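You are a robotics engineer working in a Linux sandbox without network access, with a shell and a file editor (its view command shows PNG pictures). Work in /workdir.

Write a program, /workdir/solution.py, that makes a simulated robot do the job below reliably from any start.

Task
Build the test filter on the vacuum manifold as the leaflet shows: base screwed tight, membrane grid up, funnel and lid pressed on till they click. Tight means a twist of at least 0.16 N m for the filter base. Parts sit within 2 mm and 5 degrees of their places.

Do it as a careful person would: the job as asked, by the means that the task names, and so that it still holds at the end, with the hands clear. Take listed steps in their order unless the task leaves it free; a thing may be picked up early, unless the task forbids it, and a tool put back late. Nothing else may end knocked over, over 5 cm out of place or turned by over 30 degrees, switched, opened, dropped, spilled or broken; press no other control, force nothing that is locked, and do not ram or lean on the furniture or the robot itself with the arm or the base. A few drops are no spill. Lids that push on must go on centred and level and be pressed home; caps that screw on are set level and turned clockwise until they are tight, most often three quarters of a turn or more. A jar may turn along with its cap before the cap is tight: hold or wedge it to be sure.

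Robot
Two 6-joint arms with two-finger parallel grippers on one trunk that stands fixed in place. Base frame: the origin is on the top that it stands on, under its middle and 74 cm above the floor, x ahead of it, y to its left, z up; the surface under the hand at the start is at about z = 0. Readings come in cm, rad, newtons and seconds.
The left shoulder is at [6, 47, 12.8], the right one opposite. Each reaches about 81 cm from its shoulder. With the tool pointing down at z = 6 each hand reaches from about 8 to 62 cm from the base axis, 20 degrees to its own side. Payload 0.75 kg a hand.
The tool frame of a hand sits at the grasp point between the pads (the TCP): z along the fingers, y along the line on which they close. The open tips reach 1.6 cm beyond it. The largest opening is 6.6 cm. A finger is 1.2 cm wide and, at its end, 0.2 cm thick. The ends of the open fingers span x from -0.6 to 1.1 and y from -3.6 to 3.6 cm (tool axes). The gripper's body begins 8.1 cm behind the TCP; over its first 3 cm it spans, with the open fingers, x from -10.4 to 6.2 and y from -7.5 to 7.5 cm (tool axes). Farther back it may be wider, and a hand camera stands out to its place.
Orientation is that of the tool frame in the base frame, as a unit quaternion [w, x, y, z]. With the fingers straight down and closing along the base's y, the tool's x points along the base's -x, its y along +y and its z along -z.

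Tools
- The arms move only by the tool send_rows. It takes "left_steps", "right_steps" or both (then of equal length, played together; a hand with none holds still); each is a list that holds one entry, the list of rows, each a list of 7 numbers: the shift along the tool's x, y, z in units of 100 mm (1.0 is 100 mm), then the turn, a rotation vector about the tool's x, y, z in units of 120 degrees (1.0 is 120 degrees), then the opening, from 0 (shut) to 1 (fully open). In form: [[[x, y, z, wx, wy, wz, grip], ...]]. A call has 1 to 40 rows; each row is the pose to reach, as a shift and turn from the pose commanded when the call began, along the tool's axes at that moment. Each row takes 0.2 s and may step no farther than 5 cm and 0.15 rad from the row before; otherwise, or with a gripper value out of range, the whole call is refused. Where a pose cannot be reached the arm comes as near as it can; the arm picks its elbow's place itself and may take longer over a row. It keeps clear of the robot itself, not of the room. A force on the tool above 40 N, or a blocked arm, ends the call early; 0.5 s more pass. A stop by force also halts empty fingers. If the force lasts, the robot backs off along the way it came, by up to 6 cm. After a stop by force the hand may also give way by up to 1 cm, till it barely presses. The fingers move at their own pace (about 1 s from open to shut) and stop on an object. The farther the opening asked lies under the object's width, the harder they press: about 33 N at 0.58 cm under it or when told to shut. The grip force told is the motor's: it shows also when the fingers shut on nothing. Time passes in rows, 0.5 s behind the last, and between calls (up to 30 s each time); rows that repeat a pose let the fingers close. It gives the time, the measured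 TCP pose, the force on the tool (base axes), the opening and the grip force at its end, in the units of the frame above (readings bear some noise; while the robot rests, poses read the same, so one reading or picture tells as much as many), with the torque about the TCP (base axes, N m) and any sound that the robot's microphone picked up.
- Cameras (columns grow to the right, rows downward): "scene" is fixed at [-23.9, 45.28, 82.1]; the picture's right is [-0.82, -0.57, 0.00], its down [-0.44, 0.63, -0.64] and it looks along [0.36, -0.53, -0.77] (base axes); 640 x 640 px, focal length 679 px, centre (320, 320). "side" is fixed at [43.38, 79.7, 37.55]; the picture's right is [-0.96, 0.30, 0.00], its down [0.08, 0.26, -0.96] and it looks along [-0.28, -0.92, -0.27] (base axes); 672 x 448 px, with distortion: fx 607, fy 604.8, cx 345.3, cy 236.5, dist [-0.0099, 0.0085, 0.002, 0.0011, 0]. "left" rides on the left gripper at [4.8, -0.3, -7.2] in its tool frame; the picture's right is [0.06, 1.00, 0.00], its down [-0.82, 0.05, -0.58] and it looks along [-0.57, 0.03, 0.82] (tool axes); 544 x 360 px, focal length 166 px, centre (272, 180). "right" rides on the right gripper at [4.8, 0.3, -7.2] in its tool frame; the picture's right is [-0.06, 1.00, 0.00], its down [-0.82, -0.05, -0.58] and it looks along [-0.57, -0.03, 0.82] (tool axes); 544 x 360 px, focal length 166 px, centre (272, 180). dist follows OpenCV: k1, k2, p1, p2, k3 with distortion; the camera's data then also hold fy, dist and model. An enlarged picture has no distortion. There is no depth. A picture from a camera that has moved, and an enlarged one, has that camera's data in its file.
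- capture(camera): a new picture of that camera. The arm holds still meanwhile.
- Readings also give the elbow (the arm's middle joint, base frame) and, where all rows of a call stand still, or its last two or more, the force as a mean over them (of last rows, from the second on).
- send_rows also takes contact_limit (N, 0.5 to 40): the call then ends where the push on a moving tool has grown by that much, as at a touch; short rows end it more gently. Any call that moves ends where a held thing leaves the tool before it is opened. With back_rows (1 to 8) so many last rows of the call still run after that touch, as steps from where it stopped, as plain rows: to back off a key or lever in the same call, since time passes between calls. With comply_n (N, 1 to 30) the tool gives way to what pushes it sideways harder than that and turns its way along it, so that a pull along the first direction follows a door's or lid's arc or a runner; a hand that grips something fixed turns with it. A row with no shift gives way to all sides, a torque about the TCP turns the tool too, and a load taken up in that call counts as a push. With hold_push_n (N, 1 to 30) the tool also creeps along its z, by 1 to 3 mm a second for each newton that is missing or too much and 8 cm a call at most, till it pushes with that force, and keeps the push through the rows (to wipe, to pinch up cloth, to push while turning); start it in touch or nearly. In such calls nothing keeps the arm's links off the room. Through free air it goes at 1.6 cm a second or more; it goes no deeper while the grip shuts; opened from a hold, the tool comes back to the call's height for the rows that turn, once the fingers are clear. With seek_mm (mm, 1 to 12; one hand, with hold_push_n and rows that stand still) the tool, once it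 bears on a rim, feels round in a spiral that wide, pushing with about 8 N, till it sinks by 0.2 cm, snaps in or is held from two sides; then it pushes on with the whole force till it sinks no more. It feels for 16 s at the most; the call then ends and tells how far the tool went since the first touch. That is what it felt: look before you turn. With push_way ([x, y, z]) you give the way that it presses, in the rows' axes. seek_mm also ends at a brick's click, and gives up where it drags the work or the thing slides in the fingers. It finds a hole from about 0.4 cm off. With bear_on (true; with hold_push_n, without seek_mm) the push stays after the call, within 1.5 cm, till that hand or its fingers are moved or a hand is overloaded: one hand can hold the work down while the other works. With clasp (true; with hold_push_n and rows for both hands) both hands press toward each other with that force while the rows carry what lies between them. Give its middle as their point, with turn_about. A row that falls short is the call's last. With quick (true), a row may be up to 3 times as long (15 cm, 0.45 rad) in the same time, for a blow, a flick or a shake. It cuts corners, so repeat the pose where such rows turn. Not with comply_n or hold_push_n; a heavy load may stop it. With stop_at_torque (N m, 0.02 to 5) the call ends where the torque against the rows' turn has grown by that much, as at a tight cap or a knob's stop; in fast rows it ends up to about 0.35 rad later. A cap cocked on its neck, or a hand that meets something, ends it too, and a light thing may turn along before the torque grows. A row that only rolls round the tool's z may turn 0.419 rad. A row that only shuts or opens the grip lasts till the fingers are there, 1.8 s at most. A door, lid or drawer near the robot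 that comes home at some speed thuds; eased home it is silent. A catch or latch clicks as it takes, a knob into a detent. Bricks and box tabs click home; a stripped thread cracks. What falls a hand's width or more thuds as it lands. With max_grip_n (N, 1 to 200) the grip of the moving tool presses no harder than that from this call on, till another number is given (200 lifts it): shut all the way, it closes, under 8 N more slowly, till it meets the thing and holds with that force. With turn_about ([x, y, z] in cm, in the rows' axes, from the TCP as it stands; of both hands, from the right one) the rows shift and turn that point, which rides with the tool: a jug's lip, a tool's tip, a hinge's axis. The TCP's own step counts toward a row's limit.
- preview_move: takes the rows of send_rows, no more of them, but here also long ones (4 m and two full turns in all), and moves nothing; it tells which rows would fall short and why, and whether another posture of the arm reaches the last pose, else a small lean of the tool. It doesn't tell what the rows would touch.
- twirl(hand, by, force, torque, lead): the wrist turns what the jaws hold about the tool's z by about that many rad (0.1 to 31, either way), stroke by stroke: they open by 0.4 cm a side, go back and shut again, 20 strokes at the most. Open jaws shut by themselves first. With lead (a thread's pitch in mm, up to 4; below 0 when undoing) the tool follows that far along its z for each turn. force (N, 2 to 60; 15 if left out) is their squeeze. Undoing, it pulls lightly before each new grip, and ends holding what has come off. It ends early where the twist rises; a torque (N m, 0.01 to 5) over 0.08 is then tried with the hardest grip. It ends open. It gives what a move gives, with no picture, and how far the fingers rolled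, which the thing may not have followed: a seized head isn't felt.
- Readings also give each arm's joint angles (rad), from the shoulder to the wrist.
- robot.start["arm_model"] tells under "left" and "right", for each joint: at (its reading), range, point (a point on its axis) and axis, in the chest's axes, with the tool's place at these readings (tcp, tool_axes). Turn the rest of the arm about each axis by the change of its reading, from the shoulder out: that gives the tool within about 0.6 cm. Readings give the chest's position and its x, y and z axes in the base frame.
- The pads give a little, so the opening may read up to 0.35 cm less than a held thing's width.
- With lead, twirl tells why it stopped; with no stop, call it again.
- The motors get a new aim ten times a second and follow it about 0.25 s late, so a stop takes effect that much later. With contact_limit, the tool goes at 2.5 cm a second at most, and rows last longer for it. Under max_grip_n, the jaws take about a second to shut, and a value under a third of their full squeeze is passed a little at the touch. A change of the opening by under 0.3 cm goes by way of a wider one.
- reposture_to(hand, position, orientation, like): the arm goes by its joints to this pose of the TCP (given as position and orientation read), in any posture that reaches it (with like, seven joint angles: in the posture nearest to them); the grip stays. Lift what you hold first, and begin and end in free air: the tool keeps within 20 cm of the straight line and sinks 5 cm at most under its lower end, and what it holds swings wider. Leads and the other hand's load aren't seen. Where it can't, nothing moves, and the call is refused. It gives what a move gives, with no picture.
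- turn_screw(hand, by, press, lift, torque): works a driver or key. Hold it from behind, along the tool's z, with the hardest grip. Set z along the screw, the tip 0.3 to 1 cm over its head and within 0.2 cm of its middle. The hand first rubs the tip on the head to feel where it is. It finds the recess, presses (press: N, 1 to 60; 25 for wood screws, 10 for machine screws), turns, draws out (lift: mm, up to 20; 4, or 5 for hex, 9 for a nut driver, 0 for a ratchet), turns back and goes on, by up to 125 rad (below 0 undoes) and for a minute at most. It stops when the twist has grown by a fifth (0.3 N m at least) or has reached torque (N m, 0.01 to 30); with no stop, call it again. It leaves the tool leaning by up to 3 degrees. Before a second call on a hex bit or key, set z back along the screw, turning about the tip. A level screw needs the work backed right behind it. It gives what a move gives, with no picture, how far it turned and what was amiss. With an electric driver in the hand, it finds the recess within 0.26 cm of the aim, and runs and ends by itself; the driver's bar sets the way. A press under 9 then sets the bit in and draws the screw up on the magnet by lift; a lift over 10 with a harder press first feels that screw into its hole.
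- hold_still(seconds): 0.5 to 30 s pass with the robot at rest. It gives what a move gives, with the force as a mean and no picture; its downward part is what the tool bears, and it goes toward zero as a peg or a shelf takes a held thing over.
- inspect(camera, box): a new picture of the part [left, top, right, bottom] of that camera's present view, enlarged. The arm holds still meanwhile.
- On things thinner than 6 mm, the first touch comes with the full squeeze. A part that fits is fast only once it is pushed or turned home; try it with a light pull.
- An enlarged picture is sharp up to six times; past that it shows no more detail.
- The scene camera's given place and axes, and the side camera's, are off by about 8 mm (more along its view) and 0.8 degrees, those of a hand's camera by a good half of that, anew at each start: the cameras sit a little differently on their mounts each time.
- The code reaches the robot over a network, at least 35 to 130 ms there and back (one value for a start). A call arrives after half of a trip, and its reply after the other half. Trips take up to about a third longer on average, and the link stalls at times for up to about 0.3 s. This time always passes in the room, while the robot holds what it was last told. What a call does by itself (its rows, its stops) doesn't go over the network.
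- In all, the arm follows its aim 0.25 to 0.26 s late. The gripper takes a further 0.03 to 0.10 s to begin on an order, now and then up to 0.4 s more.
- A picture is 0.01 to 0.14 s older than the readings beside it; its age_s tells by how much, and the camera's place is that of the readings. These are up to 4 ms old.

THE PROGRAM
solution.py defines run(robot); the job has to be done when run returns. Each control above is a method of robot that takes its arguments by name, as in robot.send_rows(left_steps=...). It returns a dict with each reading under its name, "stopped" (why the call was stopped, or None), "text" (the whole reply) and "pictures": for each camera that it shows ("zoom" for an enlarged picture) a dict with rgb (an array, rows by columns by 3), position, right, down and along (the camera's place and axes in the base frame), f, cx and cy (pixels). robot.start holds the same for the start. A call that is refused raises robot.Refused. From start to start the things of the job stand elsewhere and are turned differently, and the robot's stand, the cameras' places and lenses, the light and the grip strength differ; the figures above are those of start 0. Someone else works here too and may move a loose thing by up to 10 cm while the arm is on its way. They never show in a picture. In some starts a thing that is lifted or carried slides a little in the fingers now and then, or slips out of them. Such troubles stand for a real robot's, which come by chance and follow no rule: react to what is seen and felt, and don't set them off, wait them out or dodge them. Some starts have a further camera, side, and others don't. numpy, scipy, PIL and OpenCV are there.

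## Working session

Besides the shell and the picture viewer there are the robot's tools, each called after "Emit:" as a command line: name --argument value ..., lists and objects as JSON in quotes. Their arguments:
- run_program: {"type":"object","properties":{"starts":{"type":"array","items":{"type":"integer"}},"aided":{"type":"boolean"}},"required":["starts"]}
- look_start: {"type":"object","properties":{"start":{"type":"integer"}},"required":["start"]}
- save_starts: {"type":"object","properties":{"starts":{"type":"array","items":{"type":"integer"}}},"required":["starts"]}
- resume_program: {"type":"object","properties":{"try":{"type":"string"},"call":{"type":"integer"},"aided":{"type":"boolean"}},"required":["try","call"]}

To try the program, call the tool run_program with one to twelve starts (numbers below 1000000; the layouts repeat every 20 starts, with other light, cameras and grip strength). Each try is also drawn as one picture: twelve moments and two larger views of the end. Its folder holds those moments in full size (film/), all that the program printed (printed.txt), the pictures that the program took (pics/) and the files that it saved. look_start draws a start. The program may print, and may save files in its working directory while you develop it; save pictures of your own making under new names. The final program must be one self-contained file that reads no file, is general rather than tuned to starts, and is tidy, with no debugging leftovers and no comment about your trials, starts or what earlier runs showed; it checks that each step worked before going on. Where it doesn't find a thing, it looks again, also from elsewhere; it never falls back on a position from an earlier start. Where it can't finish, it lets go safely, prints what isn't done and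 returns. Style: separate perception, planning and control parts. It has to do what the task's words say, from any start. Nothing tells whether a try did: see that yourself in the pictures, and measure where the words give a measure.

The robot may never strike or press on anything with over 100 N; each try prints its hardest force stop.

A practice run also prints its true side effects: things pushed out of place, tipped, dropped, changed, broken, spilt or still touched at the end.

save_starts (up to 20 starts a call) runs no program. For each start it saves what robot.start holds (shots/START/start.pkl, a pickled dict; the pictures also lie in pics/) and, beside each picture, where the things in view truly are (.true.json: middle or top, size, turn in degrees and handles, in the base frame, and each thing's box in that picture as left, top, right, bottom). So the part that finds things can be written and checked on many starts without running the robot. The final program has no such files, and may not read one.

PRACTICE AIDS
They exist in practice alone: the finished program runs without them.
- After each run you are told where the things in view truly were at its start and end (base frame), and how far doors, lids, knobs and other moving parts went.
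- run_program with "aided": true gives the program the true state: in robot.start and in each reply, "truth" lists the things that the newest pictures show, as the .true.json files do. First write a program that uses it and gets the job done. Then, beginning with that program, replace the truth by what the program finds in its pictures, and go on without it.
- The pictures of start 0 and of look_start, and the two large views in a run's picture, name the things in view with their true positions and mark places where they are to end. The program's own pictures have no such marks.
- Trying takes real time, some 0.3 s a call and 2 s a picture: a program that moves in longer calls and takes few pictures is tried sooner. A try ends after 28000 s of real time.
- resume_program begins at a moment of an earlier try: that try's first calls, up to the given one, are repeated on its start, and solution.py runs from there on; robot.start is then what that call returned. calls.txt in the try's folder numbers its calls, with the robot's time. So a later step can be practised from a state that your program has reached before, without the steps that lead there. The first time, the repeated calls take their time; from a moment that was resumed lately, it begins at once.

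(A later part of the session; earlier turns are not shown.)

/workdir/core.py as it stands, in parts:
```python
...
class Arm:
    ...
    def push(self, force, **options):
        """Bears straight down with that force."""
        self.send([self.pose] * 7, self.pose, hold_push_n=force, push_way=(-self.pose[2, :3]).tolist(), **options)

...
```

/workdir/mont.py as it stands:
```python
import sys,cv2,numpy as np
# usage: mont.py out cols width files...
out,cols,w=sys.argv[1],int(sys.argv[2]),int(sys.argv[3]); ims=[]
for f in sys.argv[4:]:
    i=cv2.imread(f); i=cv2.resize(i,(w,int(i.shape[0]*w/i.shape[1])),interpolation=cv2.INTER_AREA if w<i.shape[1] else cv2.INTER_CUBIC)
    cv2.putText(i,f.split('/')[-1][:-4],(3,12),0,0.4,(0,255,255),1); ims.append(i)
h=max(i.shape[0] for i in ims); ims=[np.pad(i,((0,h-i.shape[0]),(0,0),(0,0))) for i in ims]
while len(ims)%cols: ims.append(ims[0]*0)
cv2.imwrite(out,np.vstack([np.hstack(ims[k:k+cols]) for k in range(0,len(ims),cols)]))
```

```bash
cd /workdir && for d in runs/01[1-9]_*; do if grep -aq "heard" $d/log.txt 2>/dev/null; then echo "-- $d"; grep -aE "heard.*(snap|pop)|===== (filter funnel|vented)" $d/log.txt | sed -E 's/CALL +//; s/hold_push_n//; s/ T\[.*//' | cut -c1-130 | uniq | head -9; fi; done 2>/dev/null | head -150
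```

```text
-- runs/013_start0
[291] ===== filter funnel
[386] send_rows {'': 8} | None ['heard: snap'] [17.69, -4.59, 17.28] [1.7, 5.2, 12.5] [-1.24, 0.24, 0.03] 5.59
[420] ===== vented lid
[520] send_rows {'': 14} | None ['heard: snap'] [17.51, -4.57, 20.84] [2.7, 7.4, 18.7] [-0.83, 0.15, -0.08] 1.66
[532] send_rows {} | None ["right hand out of reach, approached as far as the arm can: row 1 (row 1: the arm can't take that pose 
-- runs/013_start14
[214] ===== filter funnel
[220] ===== filter funnel
[367] send_rows {'': 26} | None ['heard: snap'] [18.6, -5.04, 17.09] [-3.3, -3.5, 30.0] [-0.84, 0.3, 0.01] 5.66
[388] ===== vented lid
[499] send_rows {'': 14} | None ['heard: snap'] [18.48, -5.13, 20.95] [2.1, 9.4, 18.0] [-0.68, 0.21, -0.05] 1.66
[515] send_rows {} | None ['heard: pop'] [18.5, -4.71, 21.08] [-1.9, -1.3, 9.5] [-0.05, 0.07, -0.07] 4.16
-- runs/013_start7
[319] ===== filter funnel
[453] send_rows {'': 8} | None ['heard: snap'] [12.23, 5.17, 17.37] [0.1, -4.9, 18.8] [0.64, -0.04, 0.02] 5.67
-- runs/018_start11
[414] ===== filter funnel
[473] {'': 3}  ['heard: snap'] [16.86, 4.15, 17.18] [2.2, -5.9, 6.6] [0.17, 0.02, 0.02] 5.67
[489] ===== filter funnel
[528] ===== vented lid
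[589] {'': 10}  ['heard: snap'] [16.91, 4.23, 20.7] [3.3, -3.7, 12.0] [0.46, 0.01, 0.06] 1.64
-- runs/018_start14
[340] ===== filter funnel
[347] ===== filter funnel
[380] ===== filter funnel
[384] ===== filter funnel
[388] ===== filter funnel
[392] ===== filter funnel
[485] {'': 7}  ['heard: snap'] [18.42, -5.12, 17.26] [1.2, 5.1, 8.5] [-0.54, -0.02, -0.02] 5.69
[499] ===== filter funnel
[535] ===== filter funnel
-- runs/019_start0
[326] ===== filter funnel
[411] {'': 3}  ['heard: snap'] [17.75, -4.58, 16.97] [4.8, 13.9, 8.9] [-1.22, 0.28, 0.01] 5.62
[426] ===== vented lid
[548] {'': 10}  ['heard: snap'] [17.86, -4.59, 20.74] [3.6, 9.4, 14.6] [-0.6, 0.18, -0.02] 1.63
-- runs/019_start10
[337] ===== filter funnel
[468] {'': 3}  ['heard: snap'] [18.29, -5.06, 16.68] [1.2, 5.8, 15.0] [-0.27, 0.11, 0.03] 5.63
[485] ===== vented lid
[588] {'': 10}  ['heard: snap'] [18.35, -5.13, 20.43] [3.1, 11.7, 14.4] [-0.28, 0.17, -0.02] 1.7
[589] ['heard: pop'] [18.22, -5.17, 20.29] [0.8, 6.0, 9.3] [-0.14, 0.1, -0.01] 4.1
[596] ===== vented lid
-- runs/019_start12
[508] ===== filter funnel
[643] {'': 4, 'seek_mm': 3} STOP stopped in row 7 (left hand): it sank and bears again, or is held from two sides; the commanded p
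[658] ===== vented lid
[773] {'': 10}  ['heard: snap'] [12.09, 5.56, 20.82] [0.4, -7.4, 14.1] [0.18, -0.07, 0.04] 1.64
-- runs/019_start14
[383] ===== filter funnel
[519] {'': 7}  ['heard: snap'] [18.61, -5.08, 16.74] [-0.6, 3.1, 4.6] [-0.43, -0.08, -0.02] 5.68
[534] ===== vented lid
[645] {'': 7}  ['heard: snap, pop'] [18.71, -5.02, 21.03] [-0.2, -3.0, 4.4] [0.05, 0.02, 0.03] 1.66
-- runs/019_start2
[318] ===== filter funnel
[479] {'': 4, 'seek_mm': 3} STOP stopped in row 7 (left hand): it sank and bears again, or is held from two sides; the commanded p
[495] ===== vented lid
[657] {'': 7}  ['heard: snap, pop'] [11.99, 4.69, 20.78] [0.6, -4.6, 7.0] [-0.23, 0.09, -0.04] 1.67
-- runs/019_start3
[409] ===== filter funnel
[463] {'': 3}  ['heard: snap'] [18.63, 5.63, 16.52] [4.0, -9.4, 10.5] [0.44, 0.18, 0.0] 5.63
[480] ===== vented lid
[551] {'': 7}  ['heard: snap, pop'] [18.58, 5.64, 20.24] [4.5, -14.2, 13.7] [0.24, 0.1, 0.0] 1.64
-- runs/019_start4
[328] ===== filter funnel
[389] {'': 7}  ['heard: snap'] [18.28, 5.13, 16.61] [0.5, 1.5, 8.5] [0.53, 0.13, 0.03] 5.7
[404] ===== vented lid
[462] {'': 13}  ['heard: snap'] [18.36, 5.14, 20.46] [2.4, -5.5, 18.5] [0.43, 0.1, 0.01] 1.66
[463] ['heard: pop'] [18.25, 5.04, 20.09] [0.3, -5.1, 10.0] [0.23, 0.05, -0.02] 4.09
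[472] ===== vented lid
-- runs/019_start5
[345] ===== filter funnel
[516] {'': 7}  ['heard: snap'] [17.98, 5.19, 17.27] [-2.0, 6.1, 7.6] [0.07, -0.07, 0.04] 5.64
[531] ===== vented lid
[550] ===== vented lid
[626] {'': 7}  ['heard: snap'] [17.97, 5.29, 21.1] [2.3, -3.8, 8.0] [0.2, 0.05, 0.02] 1.66
-- runs/019_start6
[433] ===== filter funnel
[555] {'': 3}  ['heard: snap'] [18.47, -5.15, 16.73] [-0.9, 3.7, 12.8] [-0.72, 0.01, -0.06] 5.61
[572] ===== vented lid
[673] {'': 7}  ['heard: snap, pop'] [18.38, -5.18, 20.69] [1.1, 3.9, 1.9] [0.14, -0.05, 0.02] 1.62
-- runs/019_start7
[352] ===== filter funnel
[481] {'': 3}  ['heard: snap'] [12.32, 5.18, 16.95] [-0.2, -8.0, 9.4] [0.7, -0.05, -0.03] 5.69
[498] ===== vented lid
[596] ['heard: pop'] [12.52, 5.37, 21.08] [0.4, -7.3, 2.7] [-0.26, 0.03, 0.0] 1.64
[604] {'': 3}  ['heard: snap'] [12.44, 5.23, 20.62] [0.3, -7.0, 14.6] [0.4, 0.11, -0.02] 1.64
[607] {'': 7}  ['heard: pop'] [12.41, 5.2, 20.53] [0.7, -8.2, 15.8] [0.52, 0.16, 0.01] 1.67
-- runs/019_start8
[291] ===== filter funnel
[364] ===== filter funnel
[427] {'': 7}  ['heard: snap'] [18.51, -5.0, 16.32] [-2.0, -1.7, 7.7] [-0.43, -0.07, -0.01] 5.61
[442] ===== vented lid
[573] {'': 3}  ['heard: snap'] [18.56, -4.94, 20.45] [-0.4, -1.9, -0.8] [0.35, -0.12, 0.02] 1.65
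-- runs/019_start9
[397] ===== filter funnel
[526] {'': 3}  ['heard: snap'] [17.95, -4.26, 16.65] [0.4, 6.2, 6.9] [-0.49, 0.01, 0.02] 5.65
[543] ===== vented lid
[561] ===== vented lid
[666] ['heard: pop'] [17.85, -4.57, 21.58] [3.1, 11.8, 7.2] [-0.11, -0.01, -0.02] 1.69
[673] {'': 3}  ['heard: snap'] [17.9, -4.18, 21.4] [2.1, 3.1, 13.3] [-0.11, 0.1, 0.01] 1.69
[677] {'': 10}  ['heard: snap, pop'] [17.94, -4.24, 21.3] [2.3, 1.9, 11.8] [-0.14, 0.08, -0.01] 1.69
```

```bash
cd /workdir && awk -F'[][]' '$2>=590 && $2<=616' runs/019_start7/log.txt | cut -c1-150; echo; awk -F'[][]' '$2>=660 && $2<=680' runs/019_start9/log.txt | cut -c1-150; echo; awk -F'[][]' '$2>=514 && $2<=524' runs/021_start3/log.txt | cut -c1-150; echo;  awk -F'[][]' '$2>=575 && $2<=584' runs/021_start3/log.txt | cut -c1-150
```

```text
[590]       . l 1 [12.45, 5.4, 21.43] [1.9, -11.3, 4.1] [0.26, 0.12, -0.04] 1.64
[590]    settle 3 err mm [-0.4  0.1  0.3] deg 0.2
[591]    f116_lid_measure_hold sup 0.85 n 73 pos [12.34  5.36 18.61] d [ 0.01 -0.02 -0.04] tilt [-0.7  0.9] T[12.0, 5.2] z18.3 tilt1 yaw89.0
[591]    hold [0.15 0.01 2.77] [-1.5  0. ] 1.64
[592]    f117_manifold_measure_seat sup 1.00 n 100 pos [12.13  5.16  0.12] d [ 0.01  0.   -0.01] tilt [-0.6  0.8] 
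[593]       . l 1 [12.43, 5.4, 21.19] [1.1, -11.5, 3.9] [0.27, 0.08, 0.01] 1.64
[594]       . l 1 [12.47, 5.34, 21.12] [1.6, -13.4, 5.6] [0.3, 0.08, -0.01] 1.64
[595]       . l 1 [12.46, 5.34, 21.1] [1.2, -13.2, 7.5] [0.29, 0.03, 0.01] 1.64
[596] CALL    ['heard: pop'] [12.52, 5.37, 21.08] [0.4, -7.3, 2.7] [-0.26, 0.03, 0.0] 1.64
[597]       . l 1 [12.47, 5.5, 20.86] [1.8, -9.1, 5.2] [0.26, 0.11, 0.0] 1.64
[598]       . l 1 [12.45, 5.5, 20.85] [-0.9, 6.9, -4.2] [-0.26, -0.12, 0.04] 1.64
[599]       . l 1 [12.46, 5.5, 20.87] [-2.2, 5.7, -5.4] [-0.25, -0.12, 0.0] 1.64
[600]       . l 1 [12.5, 5.49, 20.89] [-2.5, 7.8, -3.4] [-0.16, -0.05, 0.04] 1.64
[601]       . l 1 [12.5, 5.52, 21.08] [-2.0, 11.7, -5.1] [-0.32, 0.0, -0.03] 1.64
[601]    settle 9 err mm [0.  1.4 2.8] deg 0.3
[602]    f118_lid_measure_hold sup 0.85 n 73 pos [12.39  5.5  18.3 ] d [-0.    0.01 -0.  ] tilt [-0.9  0.7] T[12.1, 5.3] z18.0 tilt1 yaw89.0
[602]    hold [0.15 0.01 2.78] [-1.4 -0. ] 1.64
[603]    f119_manifold_measure_seat sup 1.00 n 99 pos [12.1   5.16  0.14] d [-0.03 -0.    0.02] tilt [-0.6  0.8] 
[603] misfit [ 0.13 -0.04  0.61] [0.2 0.1] T[12.1, 5.3] z18.0 tilt1 yaw89.0
[604] CALL  {'hold_push_n': 3}  ['heard: snap'] [12.44, 5.23, 20.62] [0.3, -7.0, 14.6] [0.4, 0.11, -0.02] 1.64
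[605]    f120_lid_measure_hold sup 0.85 n 73 pos [12.34  5.17 17.87] d [0.02 0.   0.03] tilt [-1.4  0.8] T[12.1, 5.0] z17.5 tilt1 yaw89.0
[605]    hold [0.15 0.02 2.78] [-1.5 -0.1] 1.64
[606]    f121_manifold_measure_seat sup 1.00 n 99 pos [12.1   5.15  0.14] d [-0.   -0.01 -0.  ] tilt [-0.6  0.8] 
[606] misfit [-0.16  0.02  0.14] [ 0.8 -0.1] T[12.0, 5.0] z17.5 tilt1 yaw89.0
[607] CALL  {'hold_push_n': 7}  ['heard: pop'] [12.41, 5.2, 20.53] [0.7, -8.2, 15.8] [0.52, 0.16, 0.01] 1.67
[608] CALL  {'hold_push_n': 10}   [12.41, 5.19, 20.53] [0.6, -8.5, 17.5] [0.56, 0.14, 0.0] 1.67
[609] CALL  {'hold_push_n': 13}   [12.41, 5.2, 20.53] [1.3, -8.5, 18.0] [0.59, 0.16, 0.04] 1.67
[610] CALL  {'hold_push_n': 16}   [12.41, 5.2, 20.51] [0.3, -8.1, 22.0] [0.58, 0.13, 0.02] 1.68
[611] CALL  {'hold_push_n': 20}   [12.41, 5.21, 20.5] [-0.1, -7.2, 24.8] [0.61, 0.19, 0.01] 1.69
[612] CALL  {'hold_push_n': 25}   [12.41, 5.2, 20.48] [-0.5, -4.7, 32.2] [0.66, 0.18, 0.02] 1.69
[613] CALL  {'hold_push_n': 30}   [12.42, 5.2, 20.48] [-1.2, -4.8, 36.4] [0.65, 0.14, 0.02] 1.71
[614]    f122_lid_measure_hold sup 0.72 n 64 pos [12.36  5.06 17.64] d [ 0.03  0.05 -0.06] tilt [-3.8  0.3] T[12.0, 5.0] z17.5 tilt0 yaw89.0
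[614]    hold [0.14 0.07 2.8 ] [-1.5 -0.6] 1.71
[615]    f123_manifold_measure_seat sup 1.00 n 99 pos [12.11  5.14  0.1 ] d [ 0.01 -0.02 -0.04] tilt [0.1 0.8] 
[615] misfit [-0.06 -0.01 -0.  ] [3.9 0.4] T[12.0, 5.0] z17.5 tilt0 yaw89.0
[615] release
[616]       . l 3 [12.38, 4.87, 20.66] [0.5, -12.1, 37.4] [0.78, 0.19, 0.04] 4.05

[660]    f145_manifold_measure_seat sup 1.00 n 94 pos [18.76 -3.88 -0.06] d [-0.03 -0.01 -0.02] tilt [ 1.4 -2.3] 
[661]       . r 1 [17.87, -4.29, 22.09] [2.9, 9.3, 4.7] [-0.16, 0.15, 0.01] 1.69
[662]       . r 1 [17.85, -4.35, 21.85] [1.8, 11.5, 5.0] [-0.26, 0.0, -0.07] 1.69
[663]       . r 1 [17.89, -4.33, 21.79] [3.2, 13.6, 7.7] [-0.27, 0.01, -0.04] 1.69
[664]       . r 1 [17.89, -4.33, 21.78] [4.4, 15.2, 8.2] [-0.22, 0.02, -0.05] 1.69
[665]       . r 1 [17.9, -4.33, 21.77] [1.8, 6.1, 2.7] [0.32, -0.12, -0.01] 1.69
[666] CALL    ['heard: pop'] [17.85, -4.57, 21.58] [3.1, 11.8, 7.2] [-0.11, -0.01, -0.02] 1.69
[667]       . r 1 [17.85, -4.57, 21.59] [1.0, 0.7, 1.1] [0.08, -0.1, 0.01] 1.69
[668]       . r 1 [17.82, -4.58, 21.71] [-1.4, -7.3, -5.2] [0.24, -0.12, 0.01] 1.69
[669]       . r 1 [17.87, -4.51, 21.84] [-2.1, -9.0, -5.4] [0.2, -0.11, 0.0] 1.69
[670]       . r 1 [17.8, -4.44, 21.9] [-2.4, -8.3, -3.2] [-0.11, -0.01, 0.01] 1.69
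[670]    settle 10 err mm [-0.5 -0.5  2.6] deg 0.3
[671]    f146_lid_measure_hold sup 0.99 n 93 pos [17.96 -4.41 18.07] d [-0.03 -0.04 -0.02] tilt [ 1.7 -2. ] T[17.9, -5.2] z18.1 tilt1 yaw-125.0
[671]    hold [-0.01  0.    3.78] [-0.5 -0.6] 1.69
[672]    f147_manifold_measure_seat sup 1.00 n 95 pos [18.76 -3.88 -0.05] d [-0.01 -0.    0.01] tilt [ 1.1 -2.3] 
[672] misfit [-0.17  0.06  0.59] [-0.5 -0.3] T[17.9, -5.2] z18.1 tilt1 yaw-125.0
[673] CALL  {'hold_push_n': 3}  ['heard: snap'] [17.9, -4.18, 21.4] [2.1, 3.1, 13.3] [-0.11, 0.1, 0.01] 1.69
[674]    f148_lid_measure_hold sup 0.94 n 90 pos [18.04 -4.16 17.59] d [-0.06 -0.1  -0.04] tilt [ 2.1 -1.7] T[18.0, -4.9] z17.6 tilt0 yaw-125.0
[674]    hold [ 0.01 -0.03  3.77] [-1.  -0.5] 1.69
[675]    f149_manifold_measure_seat sup 1.00 n 96 pos [18.74 -3.9  -0.06] d [-0.02 -0.03 -0.01] tilt [ 1.3 -2.3] 
[675] misfit [ 0.16 -0.02  0.11] [-0.8 -0.6] T[18.0, -4.9] z17.6 tilt0 yaw-125.0
[676] CALL  {'hold_push_n': 7}   [17.91, -4.18, 21.41] [0.6, -1.5, 7.2] [0.15, 0.05, 0.04] 1.69
[677] CALL  {'hold_push_n': 10}  ['heard: snap, pop'] [17.94, -4.24, 21.3] [2.3, 1.9, 11.8] [-0.14, 0.08, -0.01] 1.69
[678] CALL  {'hold_push_n': 13}   [17.94, -4.24, 21.29] [1.5, 3.5, 15.6] [-0.15, 0.05, 0.02] 1.69
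[679] CALL  {'hold_push_n': 16}   [17.94, -4.24, 21.28] [0.9, 5.3, 21.3] [-0.32, 0.1, 0.05] 1.7
[680] CALL  {'hold_push_n': 20}   [17.93, -4.25, 20.89] [1.3, 3.4, 23.4] [-0.42, 0.17, 0.01] 1.7

[514]       . l 1 [18.69, 5.55, 20.67] [4.8, -14.0, 5.3] [0.29, 0.03, 0.03] 1.63
[514]    settle 5 err mm [ 0.4 -0.5  1.2] deg 0.5
[515]    f095_lid_measure_hold sup 0.99 n 85 pos [18.76  5.65 17.73] d [-0.01  0.    0.06] tilt [ 1.7 -0. ] T[18.0, 5.0] z17.9 tilt1 yaw84.0
[515]    hold [-0.03  0.04  3.  ] [-1.  -0.5] 1.63
[516]    f096_manifold_measure_seat sup 1.00 n 100 pos [18.74  6.34 -0.22] d [ 0.03 -0.02  0.01] tilt [ 2.1 -0.3] 
[517] CALL  {'hold_push_n': 3}   [18.66, 5.66, 20.41] [3.5, -12.6, 9.5] [0.31, 0.06, 0.0] 1.63
[518] CALL  {'hold_push_n': 7}   [18.63, 5.68, 20.35] [3.1, -8.0, 11.6] [0.34, 0.22, -0.06] 1.63
[519] CALL  {'hold_push_n': 10}  ['heard: snap'] [18.65, 5.65, 20.25] [3.5, -7.8, 15.7] [0.56, 0.15, 0.02] 1.64
[520] CALL  {'hold_push_n': 13}   [18.65, 5.67, 20.23] [4.1, -10.2, 18.7] [0.6, 0.19, 0.08] 1.65
[520] release
[521] CALL    ['heard: pop'] [18.46, 5.65, 20.18] [0.6, -2.5, 11.1] [0.04, 0.13, 0.0] 4.11
[522]       . l 1 [18.41, 5.77, 20.2] [-3.3, 8.0, -1.0] [-0.43, -0.08, 0.02] 4.22
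[523]       . l 1 [18.37, 5.9, 20.31] [-3.9, 11.7, -5.3] [-0.21, 0.02, 0.0] 4.14
[524]       . l 1 [18.47, 5.68, 20.71] [-3.5, 13.1, -6.4] [-0.26, -0.01, 0.04] 4.14

[575]       . l 1 [18.76, 5.77, 17.47] [1.5, -3.1, 4.9] [0.23, 0.13, -0.02] 6.57
[576]       . l 1 [18.59, 5.82, 16.95] [-0.6, -2.9, 4.7] [0.29, 0.01, 0.03] 6.57
[577]       . l 1 [18.6, 5.79, 16.83] [1.1, -3.2, 6.0] [0.21, 0.12, 0.03] 6.57
[578]       . l 1 [18.7, 5.79, 16.76] [-0.5, -2.2, 3.6] [0.21, 0.16, 0.04] 6.57
[578]    settle 18 err mm [-0.4 -0.2  0.3] deg 0.1
[579] CALL    ['heard: snap'] [18.72, 5.72, 16.71] [-0.7, -6.0, 9.1] [0.63, 0.01, 0.09] 5.69
[581] EXP b snaps 2 [([18.0, 5.1, 14.5], [10.7, 18.2]), ([18.0, 5.1, 18.8], [17.5, 20.2])]
[582]       . l 3 [18.78, 5.78, 16.67] [0.3, -2.1, 4.1] [-0.1, 0.01, 0.0] 6.58
[583]       . l 1 [18.7, 6.01, 16.67] [-4.1, 11.7, -5.4] [-0.23, -0.1, 0.01] 6.58
[584]       . l 1 [18.75, 5.92, 17.18] [-4.3, 12.9, -4.9] [-0.23, -0.04, -0.01] 6.58
```

```bash
cd /workdir && grep -av "      \." runs/021_start6/log.txt | head -40 | cut -c1-170; echo; awk '/===== filter funnel/{p=1} p' runs/021_start4/log.txt | head -90 | grep -av "settle" | cut -c1-150 | tail -52
```

```text
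[0] prepare
[3]    f001_calibrate_prepare sup 0.82 n 79 pos [21.61 42.48 29.71] d [ 0.45  0.11 -0.45] tilt [153.8  92.9] 
[6]    f002_calibrate_prepare sup 1.00 n 96 pos [ 21.05 -42.15  30.26] d [-0.19  0.25  0.2 ] tilt [-157.    86.5] 
[11]    f003_manifold_prepare sup 0.94 n 134 pos [19.14 -5.76  0.04] d [-0.26 -0.16  0.04] tilt [-1.8 -1.6] 
[11] seen {'base': [12.0, -8.0], 'lid': [37.2, 8.8], 'ring': [12.4, -24.0], 'funnel': [17.2, 14.8], 'disc': [8.8, 9.2]}
[11] seen {'base': [12.0, -8.0], 'lid': [37.2, 8.8], 'ring': [12.4, -24.0], 'funnel': [17.2, 14.8], 'disc': [8.8, 9.2]}
[11] seen {}
[11] ===== filter base T[10.8, -7.4] z0.0 tilt0 yaw85.0
[12] seen {'base': [12.0, -8.0], 'lid': [37.2, 8.8], 'ring': [12.4, -24.0], 'funnel': [17.2, 14.8], 'disc': [8.8, 9.2]}
[15] over right [12. -8.  0.] yaw -9 lean 0 2 calls
[16] seen {}
[16] !!! install it is not to be had where it was seen
[16] recover
[24]    settle 7 err mm [-0.9 -0.4 -2.3] deg 0.2
[26] seen {}
[26] ===== filter base T[4.9, -11.7] z0.0 tilt0 yaw90.0
[27] seen {'lid': [37.2, 8.8], 'ring': [12.4, -24.0], 'funnel': [17.2, 14.8], 'disc': [8.8, 9.2]}
[30] seen {'lid': [37.2, 8.8], 'ring': [12.4, -24.0], 'funnel': [17.2, 14.8], 'disc': [8.8, 9.2]}
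[33] seen {'lid': [35.2, 9.2], 'funnel': [14.8, 14.4]}
[38] seen {'lid': [38.8, 6.0], 'ring': [12.8, -23.2]}
[43] seen {'lid': [35.2, 10.0], 'funnel': [14.4, 16.0]}
[48] seen {}
[53] seen {'funnel': [14.4, 15.6], 'disc': [6.4, 9.6]}
[58] seen {'ring': [10.8, -23.2], 'funnel': [18.0, 15.6]}
[63] seen {'lid': [35.2, 9.6]}
[68] seen {}
[68] !!! install it was not found on the bench
[68] recover
[68] ===== filter base T[4.9, -11.7] z0.0 tilt0 yaw90.0
[71]    f004_manifold_measure_seat sup 1.00 n 139 pos [19.03 -5.53  0.02] d [-0.11  0.23 -0.02] tilt [-1.6 -1.8] 
[72]    f005_base_find_on_stack sup 0.09 n 16 pos [19.37 -6.73  6.56] d [ 0.57 -1.41 -0.95] tilt [-1.2 -3. ] T[4.9, -11.7] z0.0 tilt0 yaw90.0
[73]    f006_base_find_on_stack sup 0.06 n 7 pos [22.93 -1.91  5.91] d [ 4.13  3.41 -1.6 ] tilt [-1.8 -1.9] T[4.9, -11.7] z0.0 tilt0 yaw90.0
[74] seen {'lid': [37.2, 8.8], 'ring': [12.4, -24.0], 'funnel': [17.2, 14.8], 'disc': [8.8, 9.2]}
[77] seen {'lid': [37.2, 8.8], 'ring': [12.4, -24.0], 'funnel': [17.2, 14.8], 'disc': [8.8, 9.2]}
[80] seen {'lid': [35.2, 9.2], 'funnel': [14.8, 14.4]}
[85] seen {'lid': [38.8, 6.0], 'ring': [12.4, -23.2]}
[90] seen {'lid': [35.2, 10.0], 'funnel': [14.4, 16.0]}
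[95] seen {}
[100] seen {'funnel': [14.4, 15.6], 'disc': [6.4, 9.6]}
[105] seen {'ring': [10.8, -23.2], 'funnel': [18.0, 15.6]}

[357]    f067_funnel_measure_hold sup 0.78 n 188 pos [ 9.49 13.1   1.62] d [ 0.03 -0.02  0.02] tilt [ 1.5 -0.9] T[9.1, 12.7] z1.8 tilt0 yaw50.0
[357]    hold [-0.24  0.01  5.88] [1.1 0.1] 5.72
[357] set_on
[359] CALL   STOP stopped in row 11 (left hand): the held thing left the tool; the commanded pose is now the measured one ['heard: thud'] [9.58, 12.95
[359] !!! set_on stopped in row 11 (left hand): the held thing left the tool; the commanded pose is now the measured one
[359] recover
[360]       . l 3 [9.56, 12.98, 23.86] [0.8, -5.8, 3.8] [0.28, 0.03, 0.01] 0.0
[361]       . l 3 [9.55, 13.0, 23.83] [0.7, -1.5, 0.8] [0.06, 0.02, -0.04] 6.61
[362]       . l 1 [9.5, 13.14, 23.93] [0.6, 5.9, -7.5] [-0.24, 0.01, -0.01] 6.61
[363]       . l 1 [9.46, 13.09, 24.44] [-0.6, 5.6, -5.3] [-0.25, 0.01, 0.03] 6.61
[364]       . l 1 [9.47, 13.04, 25.11] [-1.5, 7.8, -5.8] [-0.24, -0.01, 0.05] 6.61
[365]       . l 1 [9.52, 13.02, 25.73] [-0.7, 8.4, -7.0] [-0.23, -0.01, -0.01] 6.61
[366]       . l 1 [9.53, 13.12, 26.24] [-1.3, 8.6, -6.6] [-0.25, 0.0, -0.02] 6.61
[367]       . l 2 [9.61, 13.05, 29.25] [-1.2, 9.4, -7.2] [-0.23, 0.0, -0.03] 6.61
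[368] seen {'funnel': [3.3, 12.9]}
[368] ===== filter funnel T[3.2, 12.4] z-1.1 tilt90 yaw99.0
[369] seen {'lid': [16.4, 28.8]}
[370]       . l 3 [9.6, 13.02, 29.34] [-1.4, 8.3, -6.4] [-0.22, -0.02, -0.02] 6.61
[372]       . l 9 [3.36, 12.75, 15.38] [0.3, 1.3, 2.9] [0.14, -0.06, -0.02] 6.61
[372] over left [ 3.31 12.91  0.  ] yaw -65 lean 0 2 calls
[373] seen {'funnel': [2.6, 13.2]}
[374]    f068_funnel_pick_up sup 0.09 n 22 pos [ 2.78 13.88 -1.02] d [ 0.22  0.71 -1.02] tilt [-0.1  0. ] T[3.2, 12.4] z-1.1 tilt90 yaw99.0
[374] grasp
[375]       . l 8 [2.99, 13.67, 10.2] [0.4, -1.6, 4.2] [0.22, 0.0, -0.02] 6.61
[376]    f069_funnel_aim sup 0.11 n 28 pos [ 2.71 14.05 -1.56] d [-0.06  0.17 -0.54] tilt [-0.4 -0. ] T[3.2, 12.4] z-1.1 tilt90 yaw99.0
[376] !!! grasp it is not seen clearly
[376] recover
[377]       . l 3 [2.98, 13.68, 10.12] [-0.3, -1.8, 5.1] [0.21, 0.0, 0.0] 6.61
[378]       . l 1 [2.96, 13.82, 10.12] [0.9, 3.1, -0.6] [-0.25, 0.01, -0.06] 6.61
[379]       . l 1 [2.94, 13.88, 10.38] [1.2, 5.8, -3.8] [-0.24, 0.03, -0.04] 6.61
[380]       . l 1 [2.92, 13.68, 10.84] [1.0, 5.6, -3.1] [-0.21, -0.01, -0.02] 6.61
[381]       . l 1 [2.91, 13.71, 10.9] [-0.7, 2.4, -5.5] [-0.26, -0.03, 0.0] 6.61
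[382]       . l 1 [2.94, 13.71, 11.26] [0.3, -1.6, -4.6] [-0.05, 0.04, -0.01] 6.61
[383]       . l 1 [2.99, 13.78, 11.72] [-0.4, -0.4, -6.0] [-0.26, 0.09, 0.02] 6.61
[384]       . l 1 [3.05, 13.67, 12.24] [-0.8, 0.9, -5.0] [-0.27, 0.09, 0.01] 6.61
[385]       . l 1 [3.02, 13.57, 12.77] [0.2, 0.0, -6.1] [-0.22, 0.04, -0.03] 6.61
[386]       . l 2 [2.99, 13.63, 15.71] [0.1, -0.3, -6.4] [-0.22, 0.05, 0.04] 6.61
[387] seen {'funnel': [2.7, 13.4]}
[387] ===== filter funnel T[3.2, 12.4] z-1.1 tilt90 yaw99.0
[388] seen {}
[389]       . l 3 [2.99, 13.59, 15.85] [-0.2, -0.6, -4.3] [-0.25, 0.04, 0.03] 6.61
[391]       . l 4 [2.8, 13.34, 15.86] [-0.1, -5.7, 2.1] [0.24, 0.01, -0.01] 6.61
[391] over left [ 2.71 13.45  0.  ] yaw -66 lean 0 2 calls
[392] seen {'funnel': [2.7, 13.4]}
[393]    f070_funnel_pick_up sup 0.08 n 19 pos [ 2.68 13.44 -0.01] d [-0.03 -0.01 -0.01] tilt [ 0.4 -0.1] T[3.2, 12.4] z-1.1 tilt90 yaw99.0
[393] grasp
[394]       . l 7 [2.6, 13.13, 11.71] [-0.1, -1.8, 4.7] [0.24, -0.07, -0.02] 6.61
[395]    f071_funnel_aim sup 0.06 n 15 pos [ 2.59 13.53 -0.12] d [-0.1   0.09 -0.11] tilt [ 0.5 -0.2] T[3.2, 12.4] z-1.1 tilt90 yaw99.0
[395] !!! grasp it is not seen clearly
[395] recover
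[396]       . l 3 [2.6, 13.14, 11.66] [0.0, -1.2, 3.8] [0.21, -0.04, 0.01] 6.61
[397]       . l 1 [2.63, 13.31, 11.66] [0.3, 4.6, -1.5] [-0.22, -0.02, 0.0] 6.61
```

View /workdir/runs/021_start4/film.png

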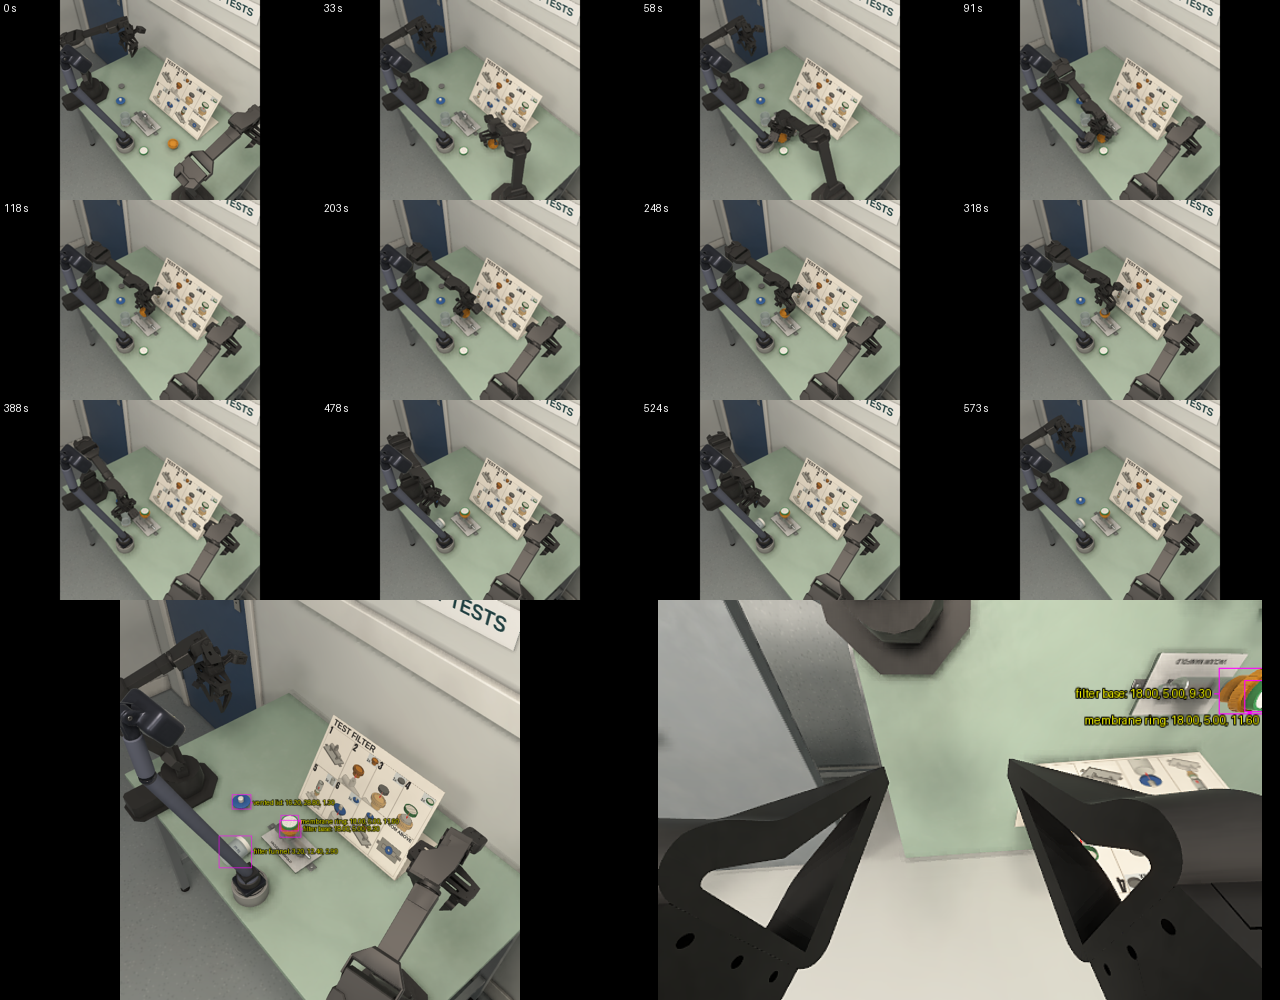

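```bash
cd /workdir && grep -aE "left the tool|thud" runs/0*/log.txt | grep -av '!!!' | cut -c1-230; ls runs/021_start6/pics | head -30; awk -F'[][]' '$2>=352 && $2<=359' runs/021_start4/log.txt | cut -c1-260
```

```text
runs/010_start0/log.txt:[160] send_rows {'max_grip_n': 200} | None ['heard: thud', 'stops so far: 1, the hardest at 48 N'] [15.18, -4.25, 13.25] [1.1, -3.9, 2.8] [0.2, 0.08, -0.03] 5.24 0.0
runs/010_start0/log.txt:[487] send_rows {'max_grip_n': 200} | None ['heard: thud', 'stops so far: 52, the hardest at 50 N'] [18.29, 2.15, 20.21] [-1.2, 6.6, 1.4] [-0.28, 0.29, -0.7] 2.74 0.2
runs/010_start3/log.txt:[280] send_rows {} | stopped in row 1 (right hand): the held thing left the tool; the commanded pose is now the measured one ['heard: thud', 'stops so far: 9, the hardest at 41 N', 'stopped in row 1 (right 
runs/010_start3/log.txt:[281] send_rows {} | None ['heard: thud', 'stops so far: 9, the hardest at 41 N'] [17.91, 3.99, 15.1] [-4.2, -7.9, -6.1] [0.21, -0.23, 0.02] 0.0 24.5
runs/018_start3/log.txt:[704] CALL   STOP stopped in row 1 (left hand): the held thing left the tool; the commanded pose is now the measured one  [20.78, 5.39, 13.81] [-2.3, 7.5, -4.1] [-0.23, -0.1, 0.0] 0.0
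runs/021_start4/log.txt:[359] CALL   STOP stopped in row 11 (left hand): the held thing left the tool; the commanded pose is now the measured one ['heard: thud'] [9.58, 12.95, 23.95] [0.4, -4.0, 5.0] [0.25, 0.08, -0.01] 0.0
000_left.json
000_left.png
000_right.json
000_right.png
000_scene.json
000_scene.png
000_side.json
000_side.png
002_left.json
002_left.png
003_zoom.json
003_zoom.png
006_right.json
006_right.png
007_zoom.json
007_zoom.png
008_scene.json
008_scene.png
011_right.json
011_right.png
012_zoom.json
012_zoom.png
013_scene.json
013_scene.png
017_right.json
017_right.png
029_right.json
029_right.png
030_scene.json
030_scene.png
[352]       . l 3 [9.45, 12.9, 5.74] [-0.5, -1.2, 7.4] [0.19, -0.24, 0.02] 5.72
[353]       . l 1 [9.37, 13.23, 5.76] [-0.5, 2.7, -3.2] [-0.35, -0.11, 0.0] 5.72
[354]       . l 1 [9.41, 13.02, 6.22] [0.8, 3.0, -5.5] [-0.26, 0.06, 0.02] 5.72
[355]       . l 1 [9.41, 13.01, 6.71] [1.5, -0.9, -6.0] [-0.12, 0.04, 0.02] 5.72
[356]       . l 1 [9.39, 12.96, 7.51] [0.1, 0.3, -6.6] [-0.24, 0.02, 0.03] 5.72
[356]    settle 4 err mm [-0.6  0.6 -2.3] deg 0.8
[357]    f067_funnel_measure_hold sup 0.78 n 188 pos [ 9.49 13.1   1.62] d [ 0.03 -0.02  0.02] tilt [ 1.5 -0.9] T[9.1, 12.7] z1.8 tilt0 yaw50.0
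[357]    hold [-0.24  0.01  5.88] [1.1 0.1] 5.72
[357] set_on
[357]    settle 0 err mm [0. 0. 0.] deg 0.0
[359] CALL   STOP stopped in row 11 (left hand): the held thing left the tool; the commanded pose is now the measured one ['heard: thud'] [9.58, 12.95, 23.95] [0.4, -4.0, 5.0] [0.25, 0.08, -0.01] 0.0
[359] !!! set_on stopped in row 11 (left hand): the held thing left the tool; the commanded pose is now the measured one
[359] recover
```

```bash
cd /workdir && ls runs/021_start6/pics/*.png | sed -n 10,24p | tr '\n' ' '; P=runs/021_start6/pics; python3 mont.py tmp/m.png 3 500 $P/017_right.png $P/029_right.png $(ls $P/*_scene.png | sed -n 5p) $(ls $P/*_right.png | sed -n 6,9p) $(ls $P/*_left.png | sed -n 4,5p)
```

```text
runs/021_start6/pics/011_right.png runs/021_start6/pics/012_zoom.png runs/021_start6/pics/013_scene.png runs/021_start6/pics/017_right.png runs/021_start6/pics/029_right.png runs/021_start6/pics/030_scene.png runs/021_start6/pics/034_scene.png runs/021_start6/pics/037_left.png runs/021_start6/pics/044_right.png runs/021_start6/pics/050_left.png runs/021_start6/pics/056_right.png runs/021_start6/pics/063_left.png runs/021_start6/pics/070_right.png runs/021_start6/pics/076_left.png runs/021_start6/pics/082_right.png 
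```

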